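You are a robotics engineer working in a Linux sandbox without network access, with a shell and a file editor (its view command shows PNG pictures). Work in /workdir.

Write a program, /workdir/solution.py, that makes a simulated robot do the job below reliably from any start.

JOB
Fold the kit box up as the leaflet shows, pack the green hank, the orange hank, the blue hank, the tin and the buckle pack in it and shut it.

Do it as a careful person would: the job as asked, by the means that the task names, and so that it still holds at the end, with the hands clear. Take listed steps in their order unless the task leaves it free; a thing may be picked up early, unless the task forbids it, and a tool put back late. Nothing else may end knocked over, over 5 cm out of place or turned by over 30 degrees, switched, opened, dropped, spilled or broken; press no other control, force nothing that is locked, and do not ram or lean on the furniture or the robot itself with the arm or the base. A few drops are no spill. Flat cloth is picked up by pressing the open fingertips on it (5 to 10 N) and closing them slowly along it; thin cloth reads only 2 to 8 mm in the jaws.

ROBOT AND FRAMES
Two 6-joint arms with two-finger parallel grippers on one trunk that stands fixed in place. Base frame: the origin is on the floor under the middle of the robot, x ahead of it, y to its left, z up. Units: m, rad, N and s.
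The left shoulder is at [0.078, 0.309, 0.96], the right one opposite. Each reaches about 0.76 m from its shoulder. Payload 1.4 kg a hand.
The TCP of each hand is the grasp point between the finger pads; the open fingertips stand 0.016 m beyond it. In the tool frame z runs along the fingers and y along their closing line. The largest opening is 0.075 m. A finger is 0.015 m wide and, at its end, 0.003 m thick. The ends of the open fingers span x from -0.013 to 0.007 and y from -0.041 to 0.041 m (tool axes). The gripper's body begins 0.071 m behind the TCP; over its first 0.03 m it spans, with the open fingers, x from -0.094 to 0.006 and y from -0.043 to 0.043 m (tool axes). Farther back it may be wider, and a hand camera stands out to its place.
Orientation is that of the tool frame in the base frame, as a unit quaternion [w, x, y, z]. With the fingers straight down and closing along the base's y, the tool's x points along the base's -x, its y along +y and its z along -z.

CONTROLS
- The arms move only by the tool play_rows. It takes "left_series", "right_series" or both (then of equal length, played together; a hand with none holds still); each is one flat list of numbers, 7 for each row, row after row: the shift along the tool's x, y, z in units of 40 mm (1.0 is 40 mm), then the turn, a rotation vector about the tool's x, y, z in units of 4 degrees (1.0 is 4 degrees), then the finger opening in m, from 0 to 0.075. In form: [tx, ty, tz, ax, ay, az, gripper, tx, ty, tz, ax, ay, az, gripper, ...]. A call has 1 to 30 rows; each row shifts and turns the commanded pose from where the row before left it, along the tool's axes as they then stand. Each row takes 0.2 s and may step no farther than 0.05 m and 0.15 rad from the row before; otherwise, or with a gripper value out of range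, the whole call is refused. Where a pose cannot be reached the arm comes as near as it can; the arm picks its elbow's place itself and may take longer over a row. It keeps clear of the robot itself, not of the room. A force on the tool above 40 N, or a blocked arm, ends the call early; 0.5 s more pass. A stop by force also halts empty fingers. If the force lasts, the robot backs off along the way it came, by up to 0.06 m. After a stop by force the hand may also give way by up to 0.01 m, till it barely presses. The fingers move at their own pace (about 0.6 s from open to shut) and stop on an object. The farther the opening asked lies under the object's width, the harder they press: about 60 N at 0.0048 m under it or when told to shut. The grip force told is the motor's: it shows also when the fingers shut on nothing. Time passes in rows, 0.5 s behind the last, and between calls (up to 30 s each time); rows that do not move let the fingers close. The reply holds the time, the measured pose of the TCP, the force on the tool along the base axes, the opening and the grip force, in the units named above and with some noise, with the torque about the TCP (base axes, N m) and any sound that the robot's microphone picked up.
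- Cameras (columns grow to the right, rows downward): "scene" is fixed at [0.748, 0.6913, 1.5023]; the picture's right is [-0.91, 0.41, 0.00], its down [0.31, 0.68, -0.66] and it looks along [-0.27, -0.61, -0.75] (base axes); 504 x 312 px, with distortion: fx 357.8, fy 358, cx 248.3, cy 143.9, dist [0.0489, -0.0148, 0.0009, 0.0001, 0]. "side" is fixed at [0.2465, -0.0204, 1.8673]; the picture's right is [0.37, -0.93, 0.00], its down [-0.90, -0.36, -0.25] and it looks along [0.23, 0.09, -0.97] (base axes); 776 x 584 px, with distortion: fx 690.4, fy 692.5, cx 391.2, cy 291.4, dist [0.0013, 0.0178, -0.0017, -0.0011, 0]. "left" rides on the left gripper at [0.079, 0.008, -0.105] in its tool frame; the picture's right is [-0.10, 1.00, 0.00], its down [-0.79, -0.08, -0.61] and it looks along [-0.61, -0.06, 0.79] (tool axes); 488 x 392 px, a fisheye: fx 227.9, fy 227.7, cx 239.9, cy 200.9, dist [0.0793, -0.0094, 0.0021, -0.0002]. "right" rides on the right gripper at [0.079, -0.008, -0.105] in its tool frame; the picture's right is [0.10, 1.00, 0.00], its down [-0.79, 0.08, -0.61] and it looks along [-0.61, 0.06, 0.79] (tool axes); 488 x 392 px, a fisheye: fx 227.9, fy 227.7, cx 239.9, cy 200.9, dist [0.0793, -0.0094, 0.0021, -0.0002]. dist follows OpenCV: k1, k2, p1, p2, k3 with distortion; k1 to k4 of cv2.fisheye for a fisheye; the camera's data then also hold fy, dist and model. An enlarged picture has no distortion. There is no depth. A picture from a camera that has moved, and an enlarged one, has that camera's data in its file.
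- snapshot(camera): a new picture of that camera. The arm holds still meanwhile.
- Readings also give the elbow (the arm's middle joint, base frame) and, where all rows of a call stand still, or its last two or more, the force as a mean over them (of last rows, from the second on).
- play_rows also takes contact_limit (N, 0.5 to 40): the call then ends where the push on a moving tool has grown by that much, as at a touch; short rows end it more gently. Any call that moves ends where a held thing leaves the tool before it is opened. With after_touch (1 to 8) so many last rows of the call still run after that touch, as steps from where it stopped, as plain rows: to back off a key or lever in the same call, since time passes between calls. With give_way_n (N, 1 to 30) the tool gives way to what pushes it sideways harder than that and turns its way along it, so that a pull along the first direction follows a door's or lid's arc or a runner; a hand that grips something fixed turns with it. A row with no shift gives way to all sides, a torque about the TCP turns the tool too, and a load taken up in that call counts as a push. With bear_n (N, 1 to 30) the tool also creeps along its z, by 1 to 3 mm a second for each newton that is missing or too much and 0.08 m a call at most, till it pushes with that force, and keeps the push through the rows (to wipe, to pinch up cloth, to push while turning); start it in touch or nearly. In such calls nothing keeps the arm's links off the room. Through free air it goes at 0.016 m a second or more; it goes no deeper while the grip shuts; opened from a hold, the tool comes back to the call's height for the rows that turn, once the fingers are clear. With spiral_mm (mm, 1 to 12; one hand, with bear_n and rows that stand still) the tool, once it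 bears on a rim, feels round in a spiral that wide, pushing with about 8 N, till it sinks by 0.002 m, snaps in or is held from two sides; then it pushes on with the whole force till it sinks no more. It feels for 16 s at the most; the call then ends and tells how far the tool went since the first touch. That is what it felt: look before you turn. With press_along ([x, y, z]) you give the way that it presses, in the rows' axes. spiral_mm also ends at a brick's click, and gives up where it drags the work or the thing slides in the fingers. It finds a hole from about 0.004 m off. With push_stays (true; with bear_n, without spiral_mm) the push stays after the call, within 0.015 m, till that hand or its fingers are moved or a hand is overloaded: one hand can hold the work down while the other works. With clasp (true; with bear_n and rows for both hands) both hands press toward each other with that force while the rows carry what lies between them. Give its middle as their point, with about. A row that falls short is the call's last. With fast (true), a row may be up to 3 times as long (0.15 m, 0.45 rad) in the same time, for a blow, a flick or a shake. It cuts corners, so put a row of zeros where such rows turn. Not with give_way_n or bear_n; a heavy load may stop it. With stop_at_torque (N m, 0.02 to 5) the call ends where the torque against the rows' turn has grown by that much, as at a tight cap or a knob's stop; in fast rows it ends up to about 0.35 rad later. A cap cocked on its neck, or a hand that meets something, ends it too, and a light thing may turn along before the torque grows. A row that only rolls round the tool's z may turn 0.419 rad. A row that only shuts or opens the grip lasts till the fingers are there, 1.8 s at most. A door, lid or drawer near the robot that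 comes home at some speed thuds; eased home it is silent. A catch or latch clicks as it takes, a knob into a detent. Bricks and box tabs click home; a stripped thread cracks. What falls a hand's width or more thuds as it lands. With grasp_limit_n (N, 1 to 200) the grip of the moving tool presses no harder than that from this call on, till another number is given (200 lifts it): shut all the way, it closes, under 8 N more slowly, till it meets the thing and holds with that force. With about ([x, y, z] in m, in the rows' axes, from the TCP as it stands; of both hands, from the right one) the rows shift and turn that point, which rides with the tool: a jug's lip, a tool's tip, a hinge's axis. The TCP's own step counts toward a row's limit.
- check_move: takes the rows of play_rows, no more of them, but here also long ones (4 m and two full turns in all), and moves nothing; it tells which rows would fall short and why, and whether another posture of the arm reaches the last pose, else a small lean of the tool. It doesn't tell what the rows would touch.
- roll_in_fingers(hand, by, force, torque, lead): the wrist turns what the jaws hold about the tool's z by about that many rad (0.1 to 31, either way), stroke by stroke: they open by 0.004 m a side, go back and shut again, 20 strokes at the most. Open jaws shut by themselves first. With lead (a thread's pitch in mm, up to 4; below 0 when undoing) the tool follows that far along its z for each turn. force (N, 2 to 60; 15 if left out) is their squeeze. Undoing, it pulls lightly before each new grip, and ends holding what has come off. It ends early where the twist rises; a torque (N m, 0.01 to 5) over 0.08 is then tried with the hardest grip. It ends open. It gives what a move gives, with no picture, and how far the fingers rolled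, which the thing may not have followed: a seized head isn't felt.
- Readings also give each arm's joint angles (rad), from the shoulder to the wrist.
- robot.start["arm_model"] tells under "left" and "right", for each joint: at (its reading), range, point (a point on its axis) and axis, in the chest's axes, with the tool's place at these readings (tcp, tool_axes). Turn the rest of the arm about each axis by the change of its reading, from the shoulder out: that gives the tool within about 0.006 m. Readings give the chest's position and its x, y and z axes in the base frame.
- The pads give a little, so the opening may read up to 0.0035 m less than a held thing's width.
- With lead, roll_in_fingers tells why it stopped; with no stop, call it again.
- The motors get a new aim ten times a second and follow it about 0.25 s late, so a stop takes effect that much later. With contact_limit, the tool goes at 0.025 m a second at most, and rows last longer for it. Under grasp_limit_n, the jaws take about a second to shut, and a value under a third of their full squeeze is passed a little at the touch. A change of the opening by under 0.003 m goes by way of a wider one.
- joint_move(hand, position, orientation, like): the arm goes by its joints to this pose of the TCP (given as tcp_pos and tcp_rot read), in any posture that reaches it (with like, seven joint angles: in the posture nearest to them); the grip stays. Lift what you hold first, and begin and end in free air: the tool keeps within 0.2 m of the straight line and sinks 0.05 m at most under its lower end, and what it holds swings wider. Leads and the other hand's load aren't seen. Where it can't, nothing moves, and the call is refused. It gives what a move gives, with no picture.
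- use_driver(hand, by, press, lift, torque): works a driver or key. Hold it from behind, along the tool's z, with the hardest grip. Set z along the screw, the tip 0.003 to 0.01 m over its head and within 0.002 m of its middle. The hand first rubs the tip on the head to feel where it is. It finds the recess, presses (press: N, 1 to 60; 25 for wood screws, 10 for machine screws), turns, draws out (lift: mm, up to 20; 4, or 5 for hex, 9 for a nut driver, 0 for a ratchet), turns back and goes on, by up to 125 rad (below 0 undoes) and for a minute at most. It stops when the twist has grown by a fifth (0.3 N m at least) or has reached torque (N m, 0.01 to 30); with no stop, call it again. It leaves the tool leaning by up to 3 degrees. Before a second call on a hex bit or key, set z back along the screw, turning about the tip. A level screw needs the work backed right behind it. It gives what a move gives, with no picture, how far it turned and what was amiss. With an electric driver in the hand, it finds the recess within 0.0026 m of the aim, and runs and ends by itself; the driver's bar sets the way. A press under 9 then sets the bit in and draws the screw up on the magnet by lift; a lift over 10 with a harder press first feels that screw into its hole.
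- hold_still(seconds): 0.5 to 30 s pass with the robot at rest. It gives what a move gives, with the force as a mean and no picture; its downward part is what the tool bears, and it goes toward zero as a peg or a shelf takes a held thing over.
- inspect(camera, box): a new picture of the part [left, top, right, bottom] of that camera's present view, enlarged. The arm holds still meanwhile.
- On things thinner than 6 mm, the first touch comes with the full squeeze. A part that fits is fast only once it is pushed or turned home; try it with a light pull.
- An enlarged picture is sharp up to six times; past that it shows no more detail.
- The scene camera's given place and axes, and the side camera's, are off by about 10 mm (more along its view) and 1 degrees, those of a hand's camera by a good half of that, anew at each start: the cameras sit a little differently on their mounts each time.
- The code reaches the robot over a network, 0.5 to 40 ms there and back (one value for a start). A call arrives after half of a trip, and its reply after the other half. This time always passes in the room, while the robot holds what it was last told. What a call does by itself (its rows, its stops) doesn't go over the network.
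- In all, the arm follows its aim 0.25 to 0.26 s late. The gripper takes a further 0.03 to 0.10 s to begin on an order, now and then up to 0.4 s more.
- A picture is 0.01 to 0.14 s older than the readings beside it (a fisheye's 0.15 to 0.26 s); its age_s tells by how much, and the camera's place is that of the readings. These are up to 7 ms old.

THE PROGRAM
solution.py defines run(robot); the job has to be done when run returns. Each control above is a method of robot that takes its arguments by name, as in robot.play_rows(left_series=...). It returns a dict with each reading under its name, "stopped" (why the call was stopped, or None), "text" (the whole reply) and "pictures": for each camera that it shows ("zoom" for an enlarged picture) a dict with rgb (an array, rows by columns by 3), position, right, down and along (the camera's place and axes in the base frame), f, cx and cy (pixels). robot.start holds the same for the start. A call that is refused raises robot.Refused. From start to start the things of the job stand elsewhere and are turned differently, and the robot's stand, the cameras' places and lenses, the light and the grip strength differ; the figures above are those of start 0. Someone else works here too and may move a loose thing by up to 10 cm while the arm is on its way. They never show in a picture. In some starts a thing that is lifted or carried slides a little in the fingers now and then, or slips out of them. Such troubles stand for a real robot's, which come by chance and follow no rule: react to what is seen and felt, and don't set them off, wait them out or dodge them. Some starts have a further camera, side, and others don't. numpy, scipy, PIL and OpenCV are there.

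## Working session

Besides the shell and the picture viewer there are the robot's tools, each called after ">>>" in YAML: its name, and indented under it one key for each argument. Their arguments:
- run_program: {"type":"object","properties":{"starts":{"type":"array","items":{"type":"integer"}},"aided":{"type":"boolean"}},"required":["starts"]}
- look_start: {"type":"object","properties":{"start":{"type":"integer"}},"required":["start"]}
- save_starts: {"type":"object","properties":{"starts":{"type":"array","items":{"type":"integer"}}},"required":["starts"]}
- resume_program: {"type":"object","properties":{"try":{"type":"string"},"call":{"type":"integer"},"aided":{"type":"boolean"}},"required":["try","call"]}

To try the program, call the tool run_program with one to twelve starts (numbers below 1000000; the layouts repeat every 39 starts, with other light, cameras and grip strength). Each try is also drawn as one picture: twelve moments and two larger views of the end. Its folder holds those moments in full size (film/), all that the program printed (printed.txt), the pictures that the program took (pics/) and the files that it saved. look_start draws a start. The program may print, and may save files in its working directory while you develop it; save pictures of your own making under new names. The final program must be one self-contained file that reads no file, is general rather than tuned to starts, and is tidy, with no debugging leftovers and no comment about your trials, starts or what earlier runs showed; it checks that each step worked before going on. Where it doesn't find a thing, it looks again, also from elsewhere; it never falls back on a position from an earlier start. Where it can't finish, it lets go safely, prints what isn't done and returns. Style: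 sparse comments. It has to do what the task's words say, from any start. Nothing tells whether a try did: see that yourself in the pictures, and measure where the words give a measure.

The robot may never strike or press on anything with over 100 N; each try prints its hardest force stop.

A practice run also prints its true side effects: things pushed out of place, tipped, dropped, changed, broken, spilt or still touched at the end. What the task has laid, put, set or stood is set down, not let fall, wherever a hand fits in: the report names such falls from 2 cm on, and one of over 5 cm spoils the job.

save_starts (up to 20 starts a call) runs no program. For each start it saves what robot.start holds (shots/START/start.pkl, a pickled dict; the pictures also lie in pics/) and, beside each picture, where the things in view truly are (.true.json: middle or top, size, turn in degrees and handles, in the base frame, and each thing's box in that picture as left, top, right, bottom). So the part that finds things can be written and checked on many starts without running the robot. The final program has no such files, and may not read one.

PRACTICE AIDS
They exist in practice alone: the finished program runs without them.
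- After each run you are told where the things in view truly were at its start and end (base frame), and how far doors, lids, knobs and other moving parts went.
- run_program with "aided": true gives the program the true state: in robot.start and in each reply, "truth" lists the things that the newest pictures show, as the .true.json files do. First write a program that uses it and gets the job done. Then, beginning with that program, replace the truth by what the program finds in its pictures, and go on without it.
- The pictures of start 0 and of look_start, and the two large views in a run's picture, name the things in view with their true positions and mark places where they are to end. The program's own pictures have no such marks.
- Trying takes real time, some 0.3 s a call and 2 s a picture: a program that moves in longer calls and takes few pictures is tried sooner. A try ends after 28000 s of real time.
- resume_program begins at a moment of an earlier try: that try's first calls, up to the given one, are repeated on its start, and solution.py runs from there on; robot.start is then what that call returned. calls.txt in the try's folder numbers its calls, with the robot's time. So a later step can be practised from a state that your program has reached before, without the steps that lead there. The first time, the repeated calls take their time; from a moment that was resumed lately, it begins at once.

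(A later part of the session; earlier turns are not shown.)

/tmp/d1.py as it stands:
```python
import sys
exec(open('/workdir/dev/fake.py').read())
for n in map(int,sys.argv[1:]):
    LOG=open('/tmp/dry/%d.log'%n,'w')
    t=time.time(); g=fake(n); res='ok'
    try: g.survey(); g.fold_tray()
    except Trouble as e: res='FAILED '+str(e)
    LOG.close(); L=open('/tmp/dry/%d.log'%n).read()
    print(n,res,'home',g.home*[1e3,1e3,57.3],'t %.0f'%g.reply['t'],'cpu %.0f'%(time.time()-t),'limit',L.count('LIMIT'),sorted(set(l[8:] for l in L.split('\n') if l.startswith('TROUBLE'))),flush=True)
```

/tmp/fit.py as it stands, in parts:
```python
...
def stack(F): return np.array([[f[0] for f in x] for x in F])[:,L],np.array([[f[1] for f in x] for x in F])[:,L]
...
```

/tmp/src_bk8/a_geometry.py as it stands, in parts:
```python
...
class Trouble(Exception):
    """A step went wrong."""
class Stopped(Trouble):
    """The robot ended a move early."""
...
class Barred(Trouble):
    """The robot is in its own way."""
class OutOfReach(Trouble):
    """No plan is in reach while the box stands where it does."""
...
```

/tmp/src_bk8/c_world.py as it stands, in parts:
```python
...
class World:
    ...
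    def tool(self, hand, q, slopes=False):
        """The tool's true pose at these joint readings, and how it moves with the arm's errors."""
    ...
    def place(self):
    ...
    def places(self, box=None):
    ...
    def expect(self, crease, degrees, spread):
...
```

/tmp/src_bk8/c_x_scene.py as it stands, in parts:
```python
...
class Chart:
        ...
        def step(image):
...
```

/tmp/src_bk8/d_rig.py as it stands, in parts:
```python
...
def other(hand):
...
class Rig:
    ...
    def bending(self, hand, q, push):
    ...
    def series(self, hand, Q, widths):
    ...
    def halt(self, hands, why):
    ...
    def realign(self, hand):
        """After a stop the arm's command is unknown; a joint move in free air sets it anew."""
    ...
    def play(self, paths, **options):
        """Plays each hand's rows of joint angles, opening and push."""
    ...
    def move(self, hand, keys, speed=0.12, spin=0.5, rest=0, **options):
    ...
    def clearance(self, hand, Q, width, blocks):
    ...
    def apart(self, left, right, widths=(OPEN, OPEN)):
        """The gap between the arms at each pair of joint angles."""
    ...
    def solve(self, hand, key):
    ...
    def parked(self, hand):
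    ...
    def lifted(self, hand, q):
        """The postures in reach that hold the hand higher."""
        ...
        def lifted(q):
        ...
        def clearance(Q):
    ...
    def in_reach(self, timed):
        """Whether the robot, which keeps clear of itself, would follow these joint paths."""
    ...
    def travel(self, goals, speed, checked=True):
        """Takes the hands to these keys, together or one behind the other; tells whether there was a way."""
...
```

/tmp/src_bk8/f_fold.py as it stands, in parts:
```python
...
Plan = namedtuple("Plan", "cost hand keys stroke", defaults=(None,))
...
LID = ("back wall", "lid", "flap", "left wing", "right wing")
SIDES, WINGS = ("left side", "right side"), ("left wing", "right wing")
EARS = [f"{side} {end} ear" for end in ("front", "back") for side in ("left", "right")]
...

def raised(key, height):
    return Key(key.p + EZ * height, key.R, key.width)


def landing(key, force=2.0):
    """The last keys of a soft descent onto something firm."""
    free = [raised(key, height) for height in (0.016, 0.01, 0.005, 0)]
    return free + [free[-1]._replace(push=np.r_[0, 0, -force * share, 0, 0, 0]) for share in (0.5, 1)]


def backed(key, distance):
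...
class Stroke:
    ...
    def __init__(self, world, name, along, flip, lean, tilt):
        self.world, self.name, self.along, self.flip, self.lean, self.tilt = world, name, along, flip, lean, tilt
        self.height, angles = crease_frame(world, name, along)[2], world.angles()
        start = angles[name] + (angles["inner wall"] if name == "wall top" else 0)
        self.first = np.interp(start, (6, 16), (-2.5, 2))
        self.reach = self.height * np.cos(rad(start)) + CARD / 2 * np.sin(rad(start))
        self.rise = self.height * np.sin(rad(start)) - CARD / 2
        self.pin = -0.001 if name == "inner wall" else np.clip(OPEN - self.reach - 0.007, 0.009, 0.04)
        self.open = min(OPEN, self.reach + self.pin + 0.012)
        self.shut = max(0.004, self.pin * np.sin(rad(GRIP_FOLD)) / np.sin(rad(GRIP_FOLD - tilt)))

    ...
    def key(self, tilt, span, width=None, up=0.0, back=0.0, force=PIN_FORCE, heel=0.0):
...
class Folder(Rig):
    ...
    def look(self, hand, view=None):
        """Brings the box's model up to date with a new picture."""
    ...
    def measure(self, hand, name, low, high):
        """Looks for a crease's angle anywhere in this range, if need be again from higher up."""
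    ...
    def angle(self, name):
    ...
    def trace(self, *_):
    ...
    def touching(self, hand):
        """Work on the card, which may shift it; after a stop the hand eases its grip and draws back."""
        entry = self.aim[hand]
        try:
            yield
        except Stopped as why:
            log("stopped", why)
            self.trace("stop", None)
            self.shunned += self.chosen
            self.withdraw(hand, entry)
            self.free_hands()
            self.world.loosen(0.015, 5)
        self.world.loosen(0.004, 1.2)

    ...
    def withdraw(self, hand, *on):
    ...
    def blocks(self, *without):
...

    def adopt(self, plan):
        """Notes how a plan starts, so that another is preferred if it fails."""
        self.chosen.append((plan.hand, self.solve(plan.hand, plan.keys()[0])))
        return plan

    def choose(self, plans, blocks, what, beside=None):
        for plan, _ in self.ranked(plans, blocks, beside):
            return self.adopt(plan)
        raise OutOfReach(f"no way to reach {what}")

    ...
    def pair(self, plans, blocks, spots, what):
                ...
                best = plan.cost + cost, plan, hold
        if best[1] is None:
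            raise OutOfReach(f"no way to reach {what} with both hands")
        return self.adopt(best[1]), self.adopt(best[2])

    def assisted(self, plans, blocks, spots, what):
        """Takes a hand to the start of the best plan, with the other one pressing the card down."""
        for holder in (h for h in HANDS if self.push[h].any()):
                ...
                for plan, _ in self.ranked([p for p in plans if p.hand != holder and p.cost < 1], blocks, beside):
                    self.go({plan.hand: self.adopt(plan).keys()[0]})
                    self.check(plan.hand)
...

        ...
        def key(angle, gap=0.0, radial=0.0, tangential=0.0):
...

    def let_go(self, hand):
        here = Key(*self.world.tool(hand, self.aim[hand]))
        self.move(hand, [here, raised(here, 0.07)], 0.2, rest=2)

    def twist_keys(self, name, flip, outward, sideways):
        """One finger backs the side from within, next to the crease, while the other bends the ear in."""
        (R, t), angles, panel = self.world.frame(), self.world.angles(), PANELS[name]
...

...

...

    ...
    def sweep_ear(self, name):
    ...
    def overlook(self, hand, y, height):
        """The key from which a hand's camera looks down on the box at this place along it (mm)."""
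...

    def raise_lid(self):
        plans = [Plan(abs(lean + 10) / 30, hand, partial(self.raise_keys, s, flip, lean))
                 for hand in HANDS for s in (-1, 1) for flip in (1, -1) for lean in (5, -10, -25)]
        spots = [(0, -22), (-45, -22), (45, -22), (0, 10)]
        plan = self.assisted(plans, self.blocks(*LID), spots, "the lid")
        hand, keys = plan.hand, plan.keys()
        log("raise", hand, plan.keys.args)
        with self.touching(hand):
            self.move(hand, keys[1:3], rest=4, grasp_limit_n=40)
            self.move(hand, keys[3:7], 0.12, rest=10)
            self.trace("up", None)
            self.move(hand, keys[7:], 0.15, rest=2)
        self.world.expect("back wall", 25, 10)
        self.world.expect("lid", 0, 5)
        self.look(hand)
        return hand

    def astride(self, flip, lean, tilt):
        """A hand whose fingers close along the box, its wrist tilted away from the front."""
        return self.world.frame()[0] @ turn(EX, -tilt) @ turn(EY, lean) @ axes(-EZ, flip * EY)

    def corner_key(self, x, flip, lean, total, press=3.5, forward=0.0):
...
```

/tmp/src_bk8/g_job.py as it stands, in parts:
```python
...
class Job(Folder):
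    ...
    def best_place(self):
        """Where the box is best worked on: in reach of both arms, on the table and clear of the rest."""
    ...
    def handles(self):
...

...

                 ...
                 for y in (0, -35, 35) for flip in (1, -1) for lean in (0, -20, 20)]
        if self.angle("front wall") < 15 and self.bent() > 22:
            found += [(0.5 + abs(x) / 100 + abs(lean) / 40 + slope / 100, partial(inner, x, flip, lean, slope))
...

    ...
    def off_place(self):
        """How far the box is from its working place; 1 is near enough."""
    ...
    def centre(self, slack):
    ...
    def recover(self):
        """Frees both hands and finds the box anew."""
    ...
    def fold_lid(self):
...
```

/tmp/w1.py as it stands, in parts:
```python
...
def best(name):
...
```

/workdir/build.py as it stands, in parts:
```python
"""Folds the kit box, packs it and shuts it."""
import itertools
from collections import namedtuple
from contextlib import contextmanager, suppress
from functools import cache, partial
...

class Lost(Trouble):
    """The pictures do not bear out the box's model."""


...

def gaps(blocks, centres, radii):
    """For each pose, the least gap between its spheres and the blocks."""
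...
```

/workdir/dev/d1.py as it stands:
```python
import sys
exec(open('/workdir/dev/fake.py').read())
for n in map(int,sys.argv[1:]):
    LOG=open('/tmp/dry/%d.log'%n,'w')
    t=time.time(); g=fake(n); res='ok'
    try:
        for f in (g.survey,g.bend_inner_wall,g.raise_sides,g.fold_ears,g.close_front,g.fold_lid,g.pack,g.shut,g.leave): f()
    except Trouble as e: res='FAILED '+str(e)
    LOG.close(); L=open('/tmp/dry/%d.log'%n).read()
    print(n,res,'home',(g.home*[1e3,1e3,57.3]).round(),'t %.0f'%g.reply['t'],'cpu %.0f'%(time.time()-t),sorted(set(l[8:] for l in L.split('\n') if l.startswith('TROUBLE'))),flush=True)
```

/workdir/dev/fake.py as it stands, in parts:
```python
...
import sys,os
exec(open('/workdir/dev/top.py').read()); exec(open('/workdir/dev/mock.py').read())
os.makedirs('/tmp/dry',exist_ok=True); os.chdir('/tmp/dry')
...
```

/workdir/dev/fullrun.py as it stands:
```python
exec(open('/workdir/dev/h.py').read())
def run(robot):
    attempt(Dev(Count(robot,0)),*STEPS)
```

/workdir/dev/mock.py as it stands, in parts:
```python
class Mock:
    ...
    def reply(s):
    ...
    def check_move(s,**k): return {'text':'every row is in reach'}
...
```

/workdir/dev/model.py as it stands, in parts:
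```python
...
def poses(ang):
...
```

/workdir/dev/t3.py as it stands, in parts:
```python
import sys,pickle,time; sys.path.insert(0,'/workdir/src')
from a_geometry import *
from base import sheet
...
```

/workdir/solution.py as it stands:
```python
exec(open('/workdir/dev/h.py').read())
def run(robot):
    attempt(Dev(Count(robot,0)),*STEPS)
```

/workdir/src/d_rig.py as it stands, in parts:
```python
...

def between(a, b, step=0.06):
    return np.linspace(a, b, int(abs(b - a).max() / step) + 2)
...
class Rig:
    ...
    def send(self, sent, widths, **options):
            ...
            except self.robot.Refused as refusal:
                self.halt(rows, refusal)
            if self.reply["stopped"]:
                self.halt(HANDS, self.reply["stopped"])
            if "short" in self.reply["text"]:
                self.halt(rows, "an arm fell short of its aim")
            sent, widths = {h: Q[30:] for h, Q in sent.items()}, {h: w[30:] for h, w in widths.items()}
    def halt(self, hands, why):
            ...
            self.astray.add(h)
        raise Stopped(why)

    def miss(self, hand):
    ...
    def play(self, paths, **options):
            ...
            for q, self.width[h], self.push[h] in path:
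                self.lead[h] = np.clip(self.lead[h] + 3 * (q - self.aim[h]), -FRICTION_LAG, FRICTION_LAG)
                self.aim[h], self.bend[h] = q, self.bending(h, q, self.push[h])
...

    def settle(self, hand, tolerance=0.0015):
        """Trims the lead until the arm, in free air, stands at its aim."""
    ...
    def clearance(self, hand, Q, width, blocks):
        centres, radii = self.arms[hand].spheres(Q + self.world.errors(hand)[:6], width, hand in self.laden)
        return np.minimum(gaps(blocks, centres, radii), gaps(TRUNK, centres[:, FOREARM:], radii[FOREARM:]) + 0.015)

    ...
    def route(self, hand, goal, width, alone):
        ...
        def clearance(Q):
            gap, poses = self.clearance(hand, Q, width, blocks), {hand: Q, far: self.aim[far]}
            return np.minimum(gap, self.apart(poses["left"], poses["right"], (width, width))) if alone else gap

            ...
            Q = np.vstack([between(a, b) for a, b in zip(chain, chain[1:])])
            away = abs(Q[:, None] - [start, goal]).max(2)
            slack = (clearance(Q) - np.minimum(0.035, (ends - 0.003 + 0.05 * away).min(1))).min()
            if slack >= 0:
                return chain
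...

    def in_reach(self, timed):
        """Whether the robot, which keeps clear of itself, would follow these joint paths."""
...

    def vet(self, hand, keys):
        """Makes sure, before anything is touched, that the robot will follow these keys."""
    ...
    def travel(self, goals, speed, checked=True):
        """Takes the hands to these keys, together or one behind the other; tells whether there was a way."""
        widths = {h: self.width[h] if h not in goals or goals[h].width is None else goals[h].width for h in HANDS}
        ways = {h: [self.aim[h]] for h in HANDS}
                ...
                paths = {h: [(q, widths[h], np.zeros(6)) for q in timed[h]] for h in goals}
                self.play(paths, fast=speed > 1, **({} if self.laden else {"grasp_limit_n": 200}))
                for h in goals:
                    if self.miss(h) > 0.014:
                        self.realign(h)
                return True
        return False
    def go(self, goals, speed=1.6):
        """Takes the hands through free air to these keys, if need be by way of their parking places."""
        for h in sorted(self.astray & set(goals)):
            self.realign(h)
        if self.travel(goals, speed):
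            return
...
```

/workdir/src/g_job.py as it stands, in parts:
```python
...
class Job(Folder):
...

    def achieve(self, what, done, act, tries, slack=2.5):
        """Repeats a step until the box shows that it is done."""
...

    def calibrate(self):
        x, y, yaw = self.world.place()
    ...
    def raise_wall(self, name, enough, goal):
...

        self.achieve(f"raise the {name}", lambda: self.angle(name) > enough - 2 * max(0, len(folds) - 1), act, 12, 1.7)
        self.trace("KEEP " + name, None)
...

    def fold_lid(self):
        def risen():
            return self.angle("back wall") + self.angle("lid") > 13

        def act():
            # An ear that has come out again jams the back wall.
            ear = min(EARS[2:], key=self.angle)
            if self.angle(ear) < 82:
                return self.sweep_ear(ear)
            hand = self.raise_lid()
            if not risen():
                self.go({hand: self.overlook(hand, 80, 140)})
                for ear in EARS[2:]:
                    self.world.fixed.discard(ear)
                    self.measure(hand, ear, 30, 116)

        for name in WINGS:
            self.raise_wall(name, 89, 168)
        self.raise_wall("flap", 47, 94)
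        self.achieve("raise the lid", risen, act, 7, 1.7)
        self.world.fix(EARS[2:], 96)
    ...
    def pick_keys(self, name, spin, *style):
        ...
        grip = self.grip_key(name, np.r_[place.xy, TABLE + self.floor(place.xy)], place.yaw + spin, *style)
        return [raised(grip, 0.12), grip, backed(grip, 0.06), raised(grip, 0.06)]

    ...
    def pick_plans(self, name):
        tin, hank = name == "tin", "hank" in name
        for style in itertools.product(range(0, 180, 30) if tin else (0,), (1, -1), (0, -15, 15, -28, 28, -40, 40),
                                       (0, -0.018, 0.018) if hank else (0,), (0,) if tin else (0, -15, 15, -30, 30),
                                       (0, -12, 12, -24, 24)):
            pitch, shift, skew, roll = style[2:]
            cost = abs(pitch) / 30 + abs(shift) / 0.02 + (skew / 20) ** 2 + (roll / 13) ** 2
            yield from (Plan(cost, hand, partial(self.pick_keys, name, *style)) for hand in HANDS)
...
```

```bash
cd /workdir; grep -h "self.pin = " /tmp/src_bk*/f_fold.py; grep -h "stroke inner" runs/101_*/log.txt | sort | uniq -c; python3 dev/sm.py 101 | cut -c1-60
cat > /tmp/e1.py <<'EOF'
import sys; sys.path.insert(0,'/workdir/dev'); from ed import F
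with F('a_geometry') as f:
    f.rep("import itertools\n","import itertools\nimport re\n")
    f.rep('''class Lost(Trouble):''','''class Short(Stopped):
    """An arm fell short of its aim."""


class Lost(Trouble):''')
with F('b_box') as f:
    f.s=f.s[:f.s.index("def gaps(blocks, centres, radii):")]+'''def each_gap(blocks, centres, radii):
    """For each pose and each block, the least gap between the pose's spheres and the block."""
    columns = [np.ones(len(centres))]
    for R, middle, half in blocks:
        d = abs((centres - middle) @ R) - half
        columns.append((norm(np.maximum(d, 0), axis=-1) + np.minimum(d.max(-1), 0) - radii).min(-1))
    return np.stack(columns, 1)


def gaps(blocks, centres, radii):
    return each_gap(blocks, centres, radii).min(1)
'''
with F('d_rig') as f:
    f.rep('''def between(a, b''','''def raised(key, height):
    return Key(key.p + EZ * height, key.R, key.width)


def led(lead, step):
    """The lead that overcomes the joints' friction after a step."""
    return np.clip(lead + 3 * step, -FRICTION_LAG, FRICTION_LAG)


def between(a, b''')
    f.rep('''self.halt(rows, refusal)''','''self.halt(rows, Stopped(refusal))''')
    f.rep('''self.halt(HANDS, self.reply["stopped"])''','''self.halt(HANDS, Stopped(self.reply["stopped"]))''')
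    f.rep('''self.halt(rows, "an arm fell short of its aim")''','''self.halt(rows, Short("an arm fell short of its aim"))''')
    f.rep("        raise Stopped(why)\n","        raise why\n")
    f.rep("self.lead[h] = np.clip(self.lead[h] + 3 * (q - self.aim[h]), -FRICTION_LAG, FRICTION_LAG)","self.lead[h] = led(self.lead[h], q - self.aim[h])")
    f.rep('''    def settle(self''','''    def let_go(self, hand):
        """Eases a hand's push and lifts it straight up."""
        here = Key(*self.world.tool(hand, self.aim[hand]))
        self.move(hand, [here, raised(here, 0.07)], 0.2, rest=2)

    def settle(self''')
    f.rep('''        return np.minimum(gaps(blocks, centres, radii), gaps(TRUNK, centres[:, FOREARM:], radii[FOREARM:]) + 0.015)''',
          '''        return np.c_[each_gap(blocks, centres, radii), gaps(TRUNK, centres[:, FOREARM:], radii[FOREARM:]) + 0.015]''')
    f.rep('''np.minimum(gap, self.apart(poses["left"], poses["right"], (width, width))) if alone''','''np.c_[gap, self.apart(poses["left"], poses["right"], (width, width))] if alone''')
    f.rep('''            away = abs(Q[:, None] - [start, goal]).max(2)
            slack = (clearance(Q) - np.minimum(0.035, (ends - 0.003 + 0.05 * away).min(1))).min()
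''','''            kept = (ends - 0.003 + 0.05 * abs(Q[:, None] - [start, goal]).max(2)[..., None]).min(1)
            slack = (clearance(Q) - np.minimum(kept, kept.min(1, keepdims=True).clip(0.014, 0.035))).min()
''')
    f.cut("    def in_reach(self","    def vet(self",'''    def in_reach(self, timed, skip=0):
        """Whether the robot, which keeps clear of itself, would follow these joint paths, apart from their first rows."""
        rows = {}
        for h, Q in timed.items():
            leads = list(itertools.accumulate(np.diff([self.aim[h], *Q], axis=0), led, initial=self.lead[h]))
            picks = np.linspace(0, len(Q) - 1, min(len(Q), 30)).round().astype(int)
            sent = np.vstack([self.sent(h), (Q + leads[1:])[picks]])
            rows[h + "_series"] = self.series(h, sent, [self.width[h]] * 30).ravel().tolist()
        try:
            text = self.robot.check_move(**rows)["text"]
        except self.robot.Refused:
            return True
        if "short" in text: log("check", skip, text[:300])
        return all(int(row) <= skip for row in re.findall(r"short: row (?:\\d+, )*(\\d+)", text))

    def allows(self, hand, keys):
        """Whether the robot would follow these keys, coming from the parking places."""
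        timed = {h: list(np.linspace(self.aim[h], self.solve(h, self.parked(h)), 4)[1:]) for h in HANDS}
        Q = [q + self.bending(hand, q, key.push) for key in keys for q in [self.solve(hand, key)]]
        timed[hand] += [*np.linspace(timed[hand][-1], [Q[0], *self.lifted(hand, Q[0])][-1], 4)[1:], *Q]
        timed[other(hand)] += timed[other(hand)][-1:] * (3 + len(Q))
        return self.in_reach({h: np.array(way) for h, way in timed.items()}, 6)

''')
    f.rep('''        widths = {h: self.width[h] if h not in goals''','''        for h in sorted(self.astray & set(goals)):
            self.realign(h)
        widths = {h: self.width[h] if h not in goals''')
    f.rep('''                self.play(paths, fast=speed > 1, **({} if self.laden else {"grasp_limit_n": 200}))
''','''                try:
                    self.play(paths, fast=speed > 1, **({} if self.laden else {"grasp_limit_n": 200}))
                except Short:
                    return False
''')
    f.rep('''        for h in sorted(self.astray & set(goals)):
            self.realign(h)
        if self.travel(goals, speed):''','''        for h in goals:
            if self.push[h].any():
                self.let_go(h)
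        if self.travel(goals, speed):''')
with F('f_fold') as f:
    f.rep('''def raised(key, height):
    return Key(key.p + EZ * height, key.R, key.width)


''','')
    f.cut("    def let_go(self","    def twist_keys","")
    f.rep("self.pin = -0.001 if","self.pin = 0.002 if")
    f.rep("self.withdraw(hand, entry)","self.withdraw(hand, [entry, *self.lifted(hand, entry)[:2]][-1])")
    f.cut("    def adopt(self","    def choose(self",'''    def adopt(self, plan):
        """Asks the robot whether it would follow a plan, and notes its start, so that another is preferred if it fails."""
        self.chosen.append((plan.hand, self.solve(plan.hand, plan.keys()[0])))
        if not self.allows(plan.hand, plan.keys()):
            del self.chosen[:-1]
            raise Barred("the robot is in its own way")
        return plan

''')
    f.rep('''                    self.go({plan.hand: self.adopt(plan).keys()[0]})''','''                    self.go({plan.hand: self.adopt(plan).keys()[0]})''')
    f.cut("    def raise_lid(self","    def astride",'''    def raise_lid(self):
        """Gives the hand that drew the lid up, and whether the tray stayed flat meanwhile."""
        plans = [Plan(abs(lean + 10) / 30, hand, partial(self.raise_keys, s, flip, lean))
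                 for hand in HANDS for s in (-1, 1) for flip in (1, -1) for lean in (5, -10, -25)]
        spots = [(0, -22), (-45, -22), (45, -22), (0, 10)]
        plan = self.assisted(plans, self.blocks(*LID), spots, "the lid")
        hand, keys, flat = plan.hand, plan.keys(), False
        log("raise", hand, plan.keys.args)
        with self.touching(hand):
            self.move(hand, keys[1:3], rest=4, grasp_limit_n=40)
            level = self.tip(other(hand))[2]
            self.move(hand, keys[3:7], 0.12, rest=10)
            flat = self.tip(other(hand))[2] < level + 0.006
            self.trace("up %s" % flat, None)
            self.move(hand, keys[7:], 0.15 if flat else 0.06, rest=2)
        self.world.expect("back wall", 20 if flat else 7, 8)
        self.world.expect("lid", 0, 5)
        self.look(hand)
        return hand, flat

''')
with F('g_job') as f:
    f.cut("    def achieve(self","    def calibrate",'''    def move_home(self):
        """Chooses another working place."""
        if self.off_place() <= 1:
            self.tight = not self.tight
            self.barred.append(self.world.place())
        self.home = self.best_place()

    def achieve(self, what, done, act, tries, slack=2.5):
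        """Repeats a step until the box shows that it is done."""
        self.shunned, self.barred, self.chosen, bars = [], [], [], 0
        while tries > 0 and not done():
            before, last, self.chosen = self.world.x[BOX + 3:].copy(), self.chosen, []
            tries -= 1
            try:
                self.centre(slack)
                act()
            except Moved:
                self.shunned += last * bool((self.world.x[BOX + 3:] - before).min() < -rad(15))
                continue
            except Barred as why:
                log("TROUBLE", what, why)
                self.shunned += self.chosen * 2
                tries, bars = tries + 0.7, bars + 1
                if bars % 5 == 0:
                    self.move_home()
                    slack = 1
            except OutOfReach as why:
                log("TROUBLE", what, why)
                self.move_home()
                slack = 1
            except Trouble as why:
                log("TROUBLE", what, why)
                self.recover()
            if (self.world.x[BOX + 3:] - before).max() < rad(8):
                self.shunned += self.chosen
        if not done():
            raise Trouble(f"could not {what}")

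''')
    f.rep("max(0, len(folds) - 1), act, 12, 1.7)","max(0, len(folds) - 1), act, 18, 1.7)")
    f.cut("    def fold_lid(self","        for name in WINGS:",'''    def fold_lid(self):
        jams = []

        def risen():
            return self.angle("back wall") + self.angle("lid") > 13 and (len(jams) > 2 or not any(jams[-1:]))

        def act():
            # An ear that has come out again jams the back wall.
            ear = min(EARS[2:], key=self.angle)
            if self.angle(ear) < 82:
                return self.sweep_ear(ear)
            hand, flat = self.raise_lid()
            jams.append(not flat)
            if not risen():
                self.go({hand: self.overlook(hand, 80, 140), other(hand): self.parked(other(hand))})
                for ear in EARS[2:]:
                    self.world.fixed.discard(ear)
                    self.measure(hand, ear, 30, 116)

''')
    f.rep('risen, act, 7, 1.7)','risen, act, 9, 1.7)')
    f.rep("return [raised(grip, 0.12), grip, backed(grip, 0.06), raised(grip, 0.06)]","return [raised(backed(grip, 0.06), 0.06), grip, backed(grip, 0.06), raised(backed(grip, 0.02), 0.04)]")
    f.rep("(0, -15, 15, -28, 28, -40, 40),","(0, -15, 15, -28, 28, -38, 38, -45, 45),")
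    f.rep("(0, -12, 12, -24, 24)):\n            pitch","(0, -8, 8, -15, 15)):\n            pitch")
    f.rep("(roll / 13) ** 2","(roll / 11) ** 2")
    f.rep('''        if best[1] is None:
            raise OutOfReach(f"no way to reach the {name}")
        return self.adopt(best[1]), best[2]''','''        if best[1] is None:
            del self.things[name]
            raise OutOfReach(f"no way to reach the {name}")
        put = self.adopt(best[2])
        self.chosen.pop()
        return self.adopt(best[1]), put''')
EOF
python3 /tmp/e1.py; cat dev/lib.py; sed -n 1,60p dev/fake.py
```

```text
        self.pin = np.clip(OPEN - self.reach - 0.007, 0.009, 0.04)
        self.pin = np.clip(OPEN - self.reach - 0.007, 0.009, 0.04)
        self.pin = np.clip(OPEN - self.reach - 0.007, 0.009, 0.04)
        self.pin = np.clip(OPEN - self.reach - 0.007, 0.009, 0.04)
        self.pin = np.clip(OPEN - self.reach - 0.007, 0.009, 0.04)
        self.pin = 0.003 if name == "inner wall" else np.clip(OPEN - self.reach - 0.007, 0.009, 0.04)
        self.pin = 0.003 if name == "inner wall" else np.clip(OPEN - self.reach - 0.007, 0.009, 0.04)
        self.pin = -0.001 if name == "inner wall" else np.clip(OPEN - self.reach - 0.007, 0.009, 0.04)
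      7   stroke inner wall flip -1 lean -20 tilt 34 along 0 pin 3.0 shut 4.0
      1   stroke inner wall flip -1 lean -20 tilt 41 along 0 pin 3.0 shut 4.0
      4   stroke inner wall flip -1 lean 20 tilt 48 along 0 pin 3.0 shut 4.0
      3   stroke inner wall flip 1 lean -20 tilt 48 along 0 pin 3.0 shut 4.0
101_start117 bent[sss]53#45 rs[Sssso]132#96 ls[sso]182#126 l

101_start141 <GAVE UP could not bend the inner wall@127> sss

101_start142 bent[sss]54#45 rs[SSssoo]145#103 ls[soo]204#141

101_start149 bent[ssss]66#53 <stop@76  row 16 (right hand): 

import glob
for _f in sorted(glob.glob('/workdir/src/*.py')): exec(compile(open(_f).read(),_f,'exec'))
np.set_printoptions(precision=3, suppress=True, linewidth=200)
# dry run of the whole job on a layout, with perfect perception
import sys,os
exec(open('/workdir/dev/top.py').read()); exec(open('/workdir/dev/mock.py').read())
os.makedirs('/tmp/dry',exist_ok=True); os.chdir('/tmp/dry')
World.fit=lambda *a,**k:1; World.see_fingertips=lambda *a:None; World.overlap=lambda *a:(0,1); World.gauge=lambda w,v,n,A:(w.angles()[n],99); show=lambda *a,**k:None; keep=lambda *a:None
SC=pickle.load(open('/workdir/dev/scenes.pkl','rb')) if os.path.exists('/workdir/dev/scenes.pkl') else {}
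class Fake(Dev):
    shut_at=.0085
    def seen(s,*a): pass
    def record(s,*a): pass
    def opening(s,h): return max(s.reply[h+'_width'],s.shut_at)
    def trace(s,tag,h,*a):
        if a and isinstance(a[0],Stroke): k=a[0]; log('  stroke',h,k.name,'flip',k.flip,'lean',k.lean,'tilt',k.tilt,'along',k.along)
        if tag.startswith('KEEP'): log(tag,'%.0f'%s.reply['t'])
        if tag[:5]=='press': s.clicked=True
    def wall_angle(s,*a): return super().wall_angle(*a)+7
    def locate_box(s,*a):
        if s.home is None: b=s.T['kit box']; s.world.put([*b['centre'][:2],rad(b['yaw'])],0,0)
        return True
    def fetch(s,name):
        s.cur=name; s.shut_at=THINGS[name][1]; super().fetch(name)
    def set_down(s,hand,key):
        super().set_down(hand,key); s.T[s.cur]={'centre':key.p+key.R[:,2]*TIP,'yaw':deg(np.arctan2(key.R[1,1],key.R[0,1]))+90}
def fake(n,jitter=0):
    global find_table,find_leaflet,find_thing
    m=Mock(n); g=Fake(Count(m,0)); m.g=g; g.T=T=truth_of(n)
    find_table=lambda *a:SC[n][0]; find_leaflet=lambda *a:Place(*SC[n][1])
    find_thing=lambda c,k,*a:Place(1,np.array(T[k]['centre'][:2]),T[k]['yaw'])
    return g
```

```bash
cd /workdir; sed -i 's/self.pin = 0.002 if/self.pin = 0.003 if/' src/f_fold.py; sed -i 's/self.bent() > 22:/self.bent() > 21:/' src/g_job.py; (python3 dev/d1.py 4 37 > /tmp/d_a.txt 2>&1 &) ; python3 dev/d1.py 5 38; sleep 5; cat /tmp/d_a.txt; grep -h "^pack" /tmp/dry/{4,5,38}.log | cut -c1-150
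```

```text
5 ok home [410. -20.   0.] t 529 cpu 23 []
38 ok home [410. -40.   0.] t 528 cpu 23 []
4 ok home [415.   0.   3.] t 533 cpu 22 []
37 ok home [390.   0.   3.] t 546 cpu 28 ['raise the left side no way to reach the left side']
pack green hank right 0.2 (0, -1, 0, 0, 0, 0) 0.27 ((-64, 4), 270, -1, np.int64(0), 0)
pack orange hank right 1.35 (0, 1, -28, 0, 0, 0) 0.2 ((-26, 4), 90, 1, np.int64(-28), 0)
pack blue hank left 1.39 (0, -1, 0, 0, 0, -8) 0.75 ((12, 4), 90, -1, np.int64(0), 0)
pack tin right 2.09 (150, -1, 38, 0, 0, 0) 0.65 ((56, -30), 270, -1, np.int64(38), 0)
pack buckle pack left 2.56 (0, -1, 38, 0, 15, -8) 0.65 ((55, 32), 180, -1, np.int64(38), 0)
pack green hank right 0.09 (0, -1, 0, 0, 0, 0) 0.15 ((-64, 4), 270, -1, np.int64(0), 0)
pack orange hank right 3.86 (0, -1, 38, 0, -15, 15) 0.24 ((-26, 4), 270, -1, np.int64(38), 0)
pack blue hank left 0.74 (0, 1, -15, 0, 0, 0) 0.38 ((12, 4), 270, 1, np.int64(-15), 0)
pack tin right 0.68 (60, 1, -15, 0, 0, 0) 0.19 ((56, -30), 90, 1, np.int64(-15), 0)
pack buckle pack left 0.74 (0, -1, 15, 0, 0, 0) 0.2 ((55, 32), 90, -1, np.int64(15), 0)
pack green hank right 0.11 (0, -1, 0, 0, 0, 0) 0.15 ((-64, 4), 270, -1, np.int64(0), 0)
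pack orange hank right 2.56 (0, 1, -38, 0, -15, -8) 0.23 ((-26, 4), 90, 1, np.int64(-38), 0)
pack blue hank left 1.33 (0, 1, -28, 0, 0, 0) 0.36 ((12, 4), 270, 1, np.int64(-28), 0)
pack tin right 0.7 (60, 1, -15, 0, 0, 0) 0.2 ((56, -30), 90, 1, np.int64(-15), 0)
pack buckle pack left 2.62 (0, 1, -38, 0, 15, -8) 0.67 ((55, 32), 360, 1, np.int64(-38), 0)
```

```bash
cd /workdir; cp dev/fullrun.py solution.py; (nice -n 19 python3 dev/d1.py $(seq 0 38) > /tmp/d_all.txt 2>&1 &)
```

```text
(no output)
```

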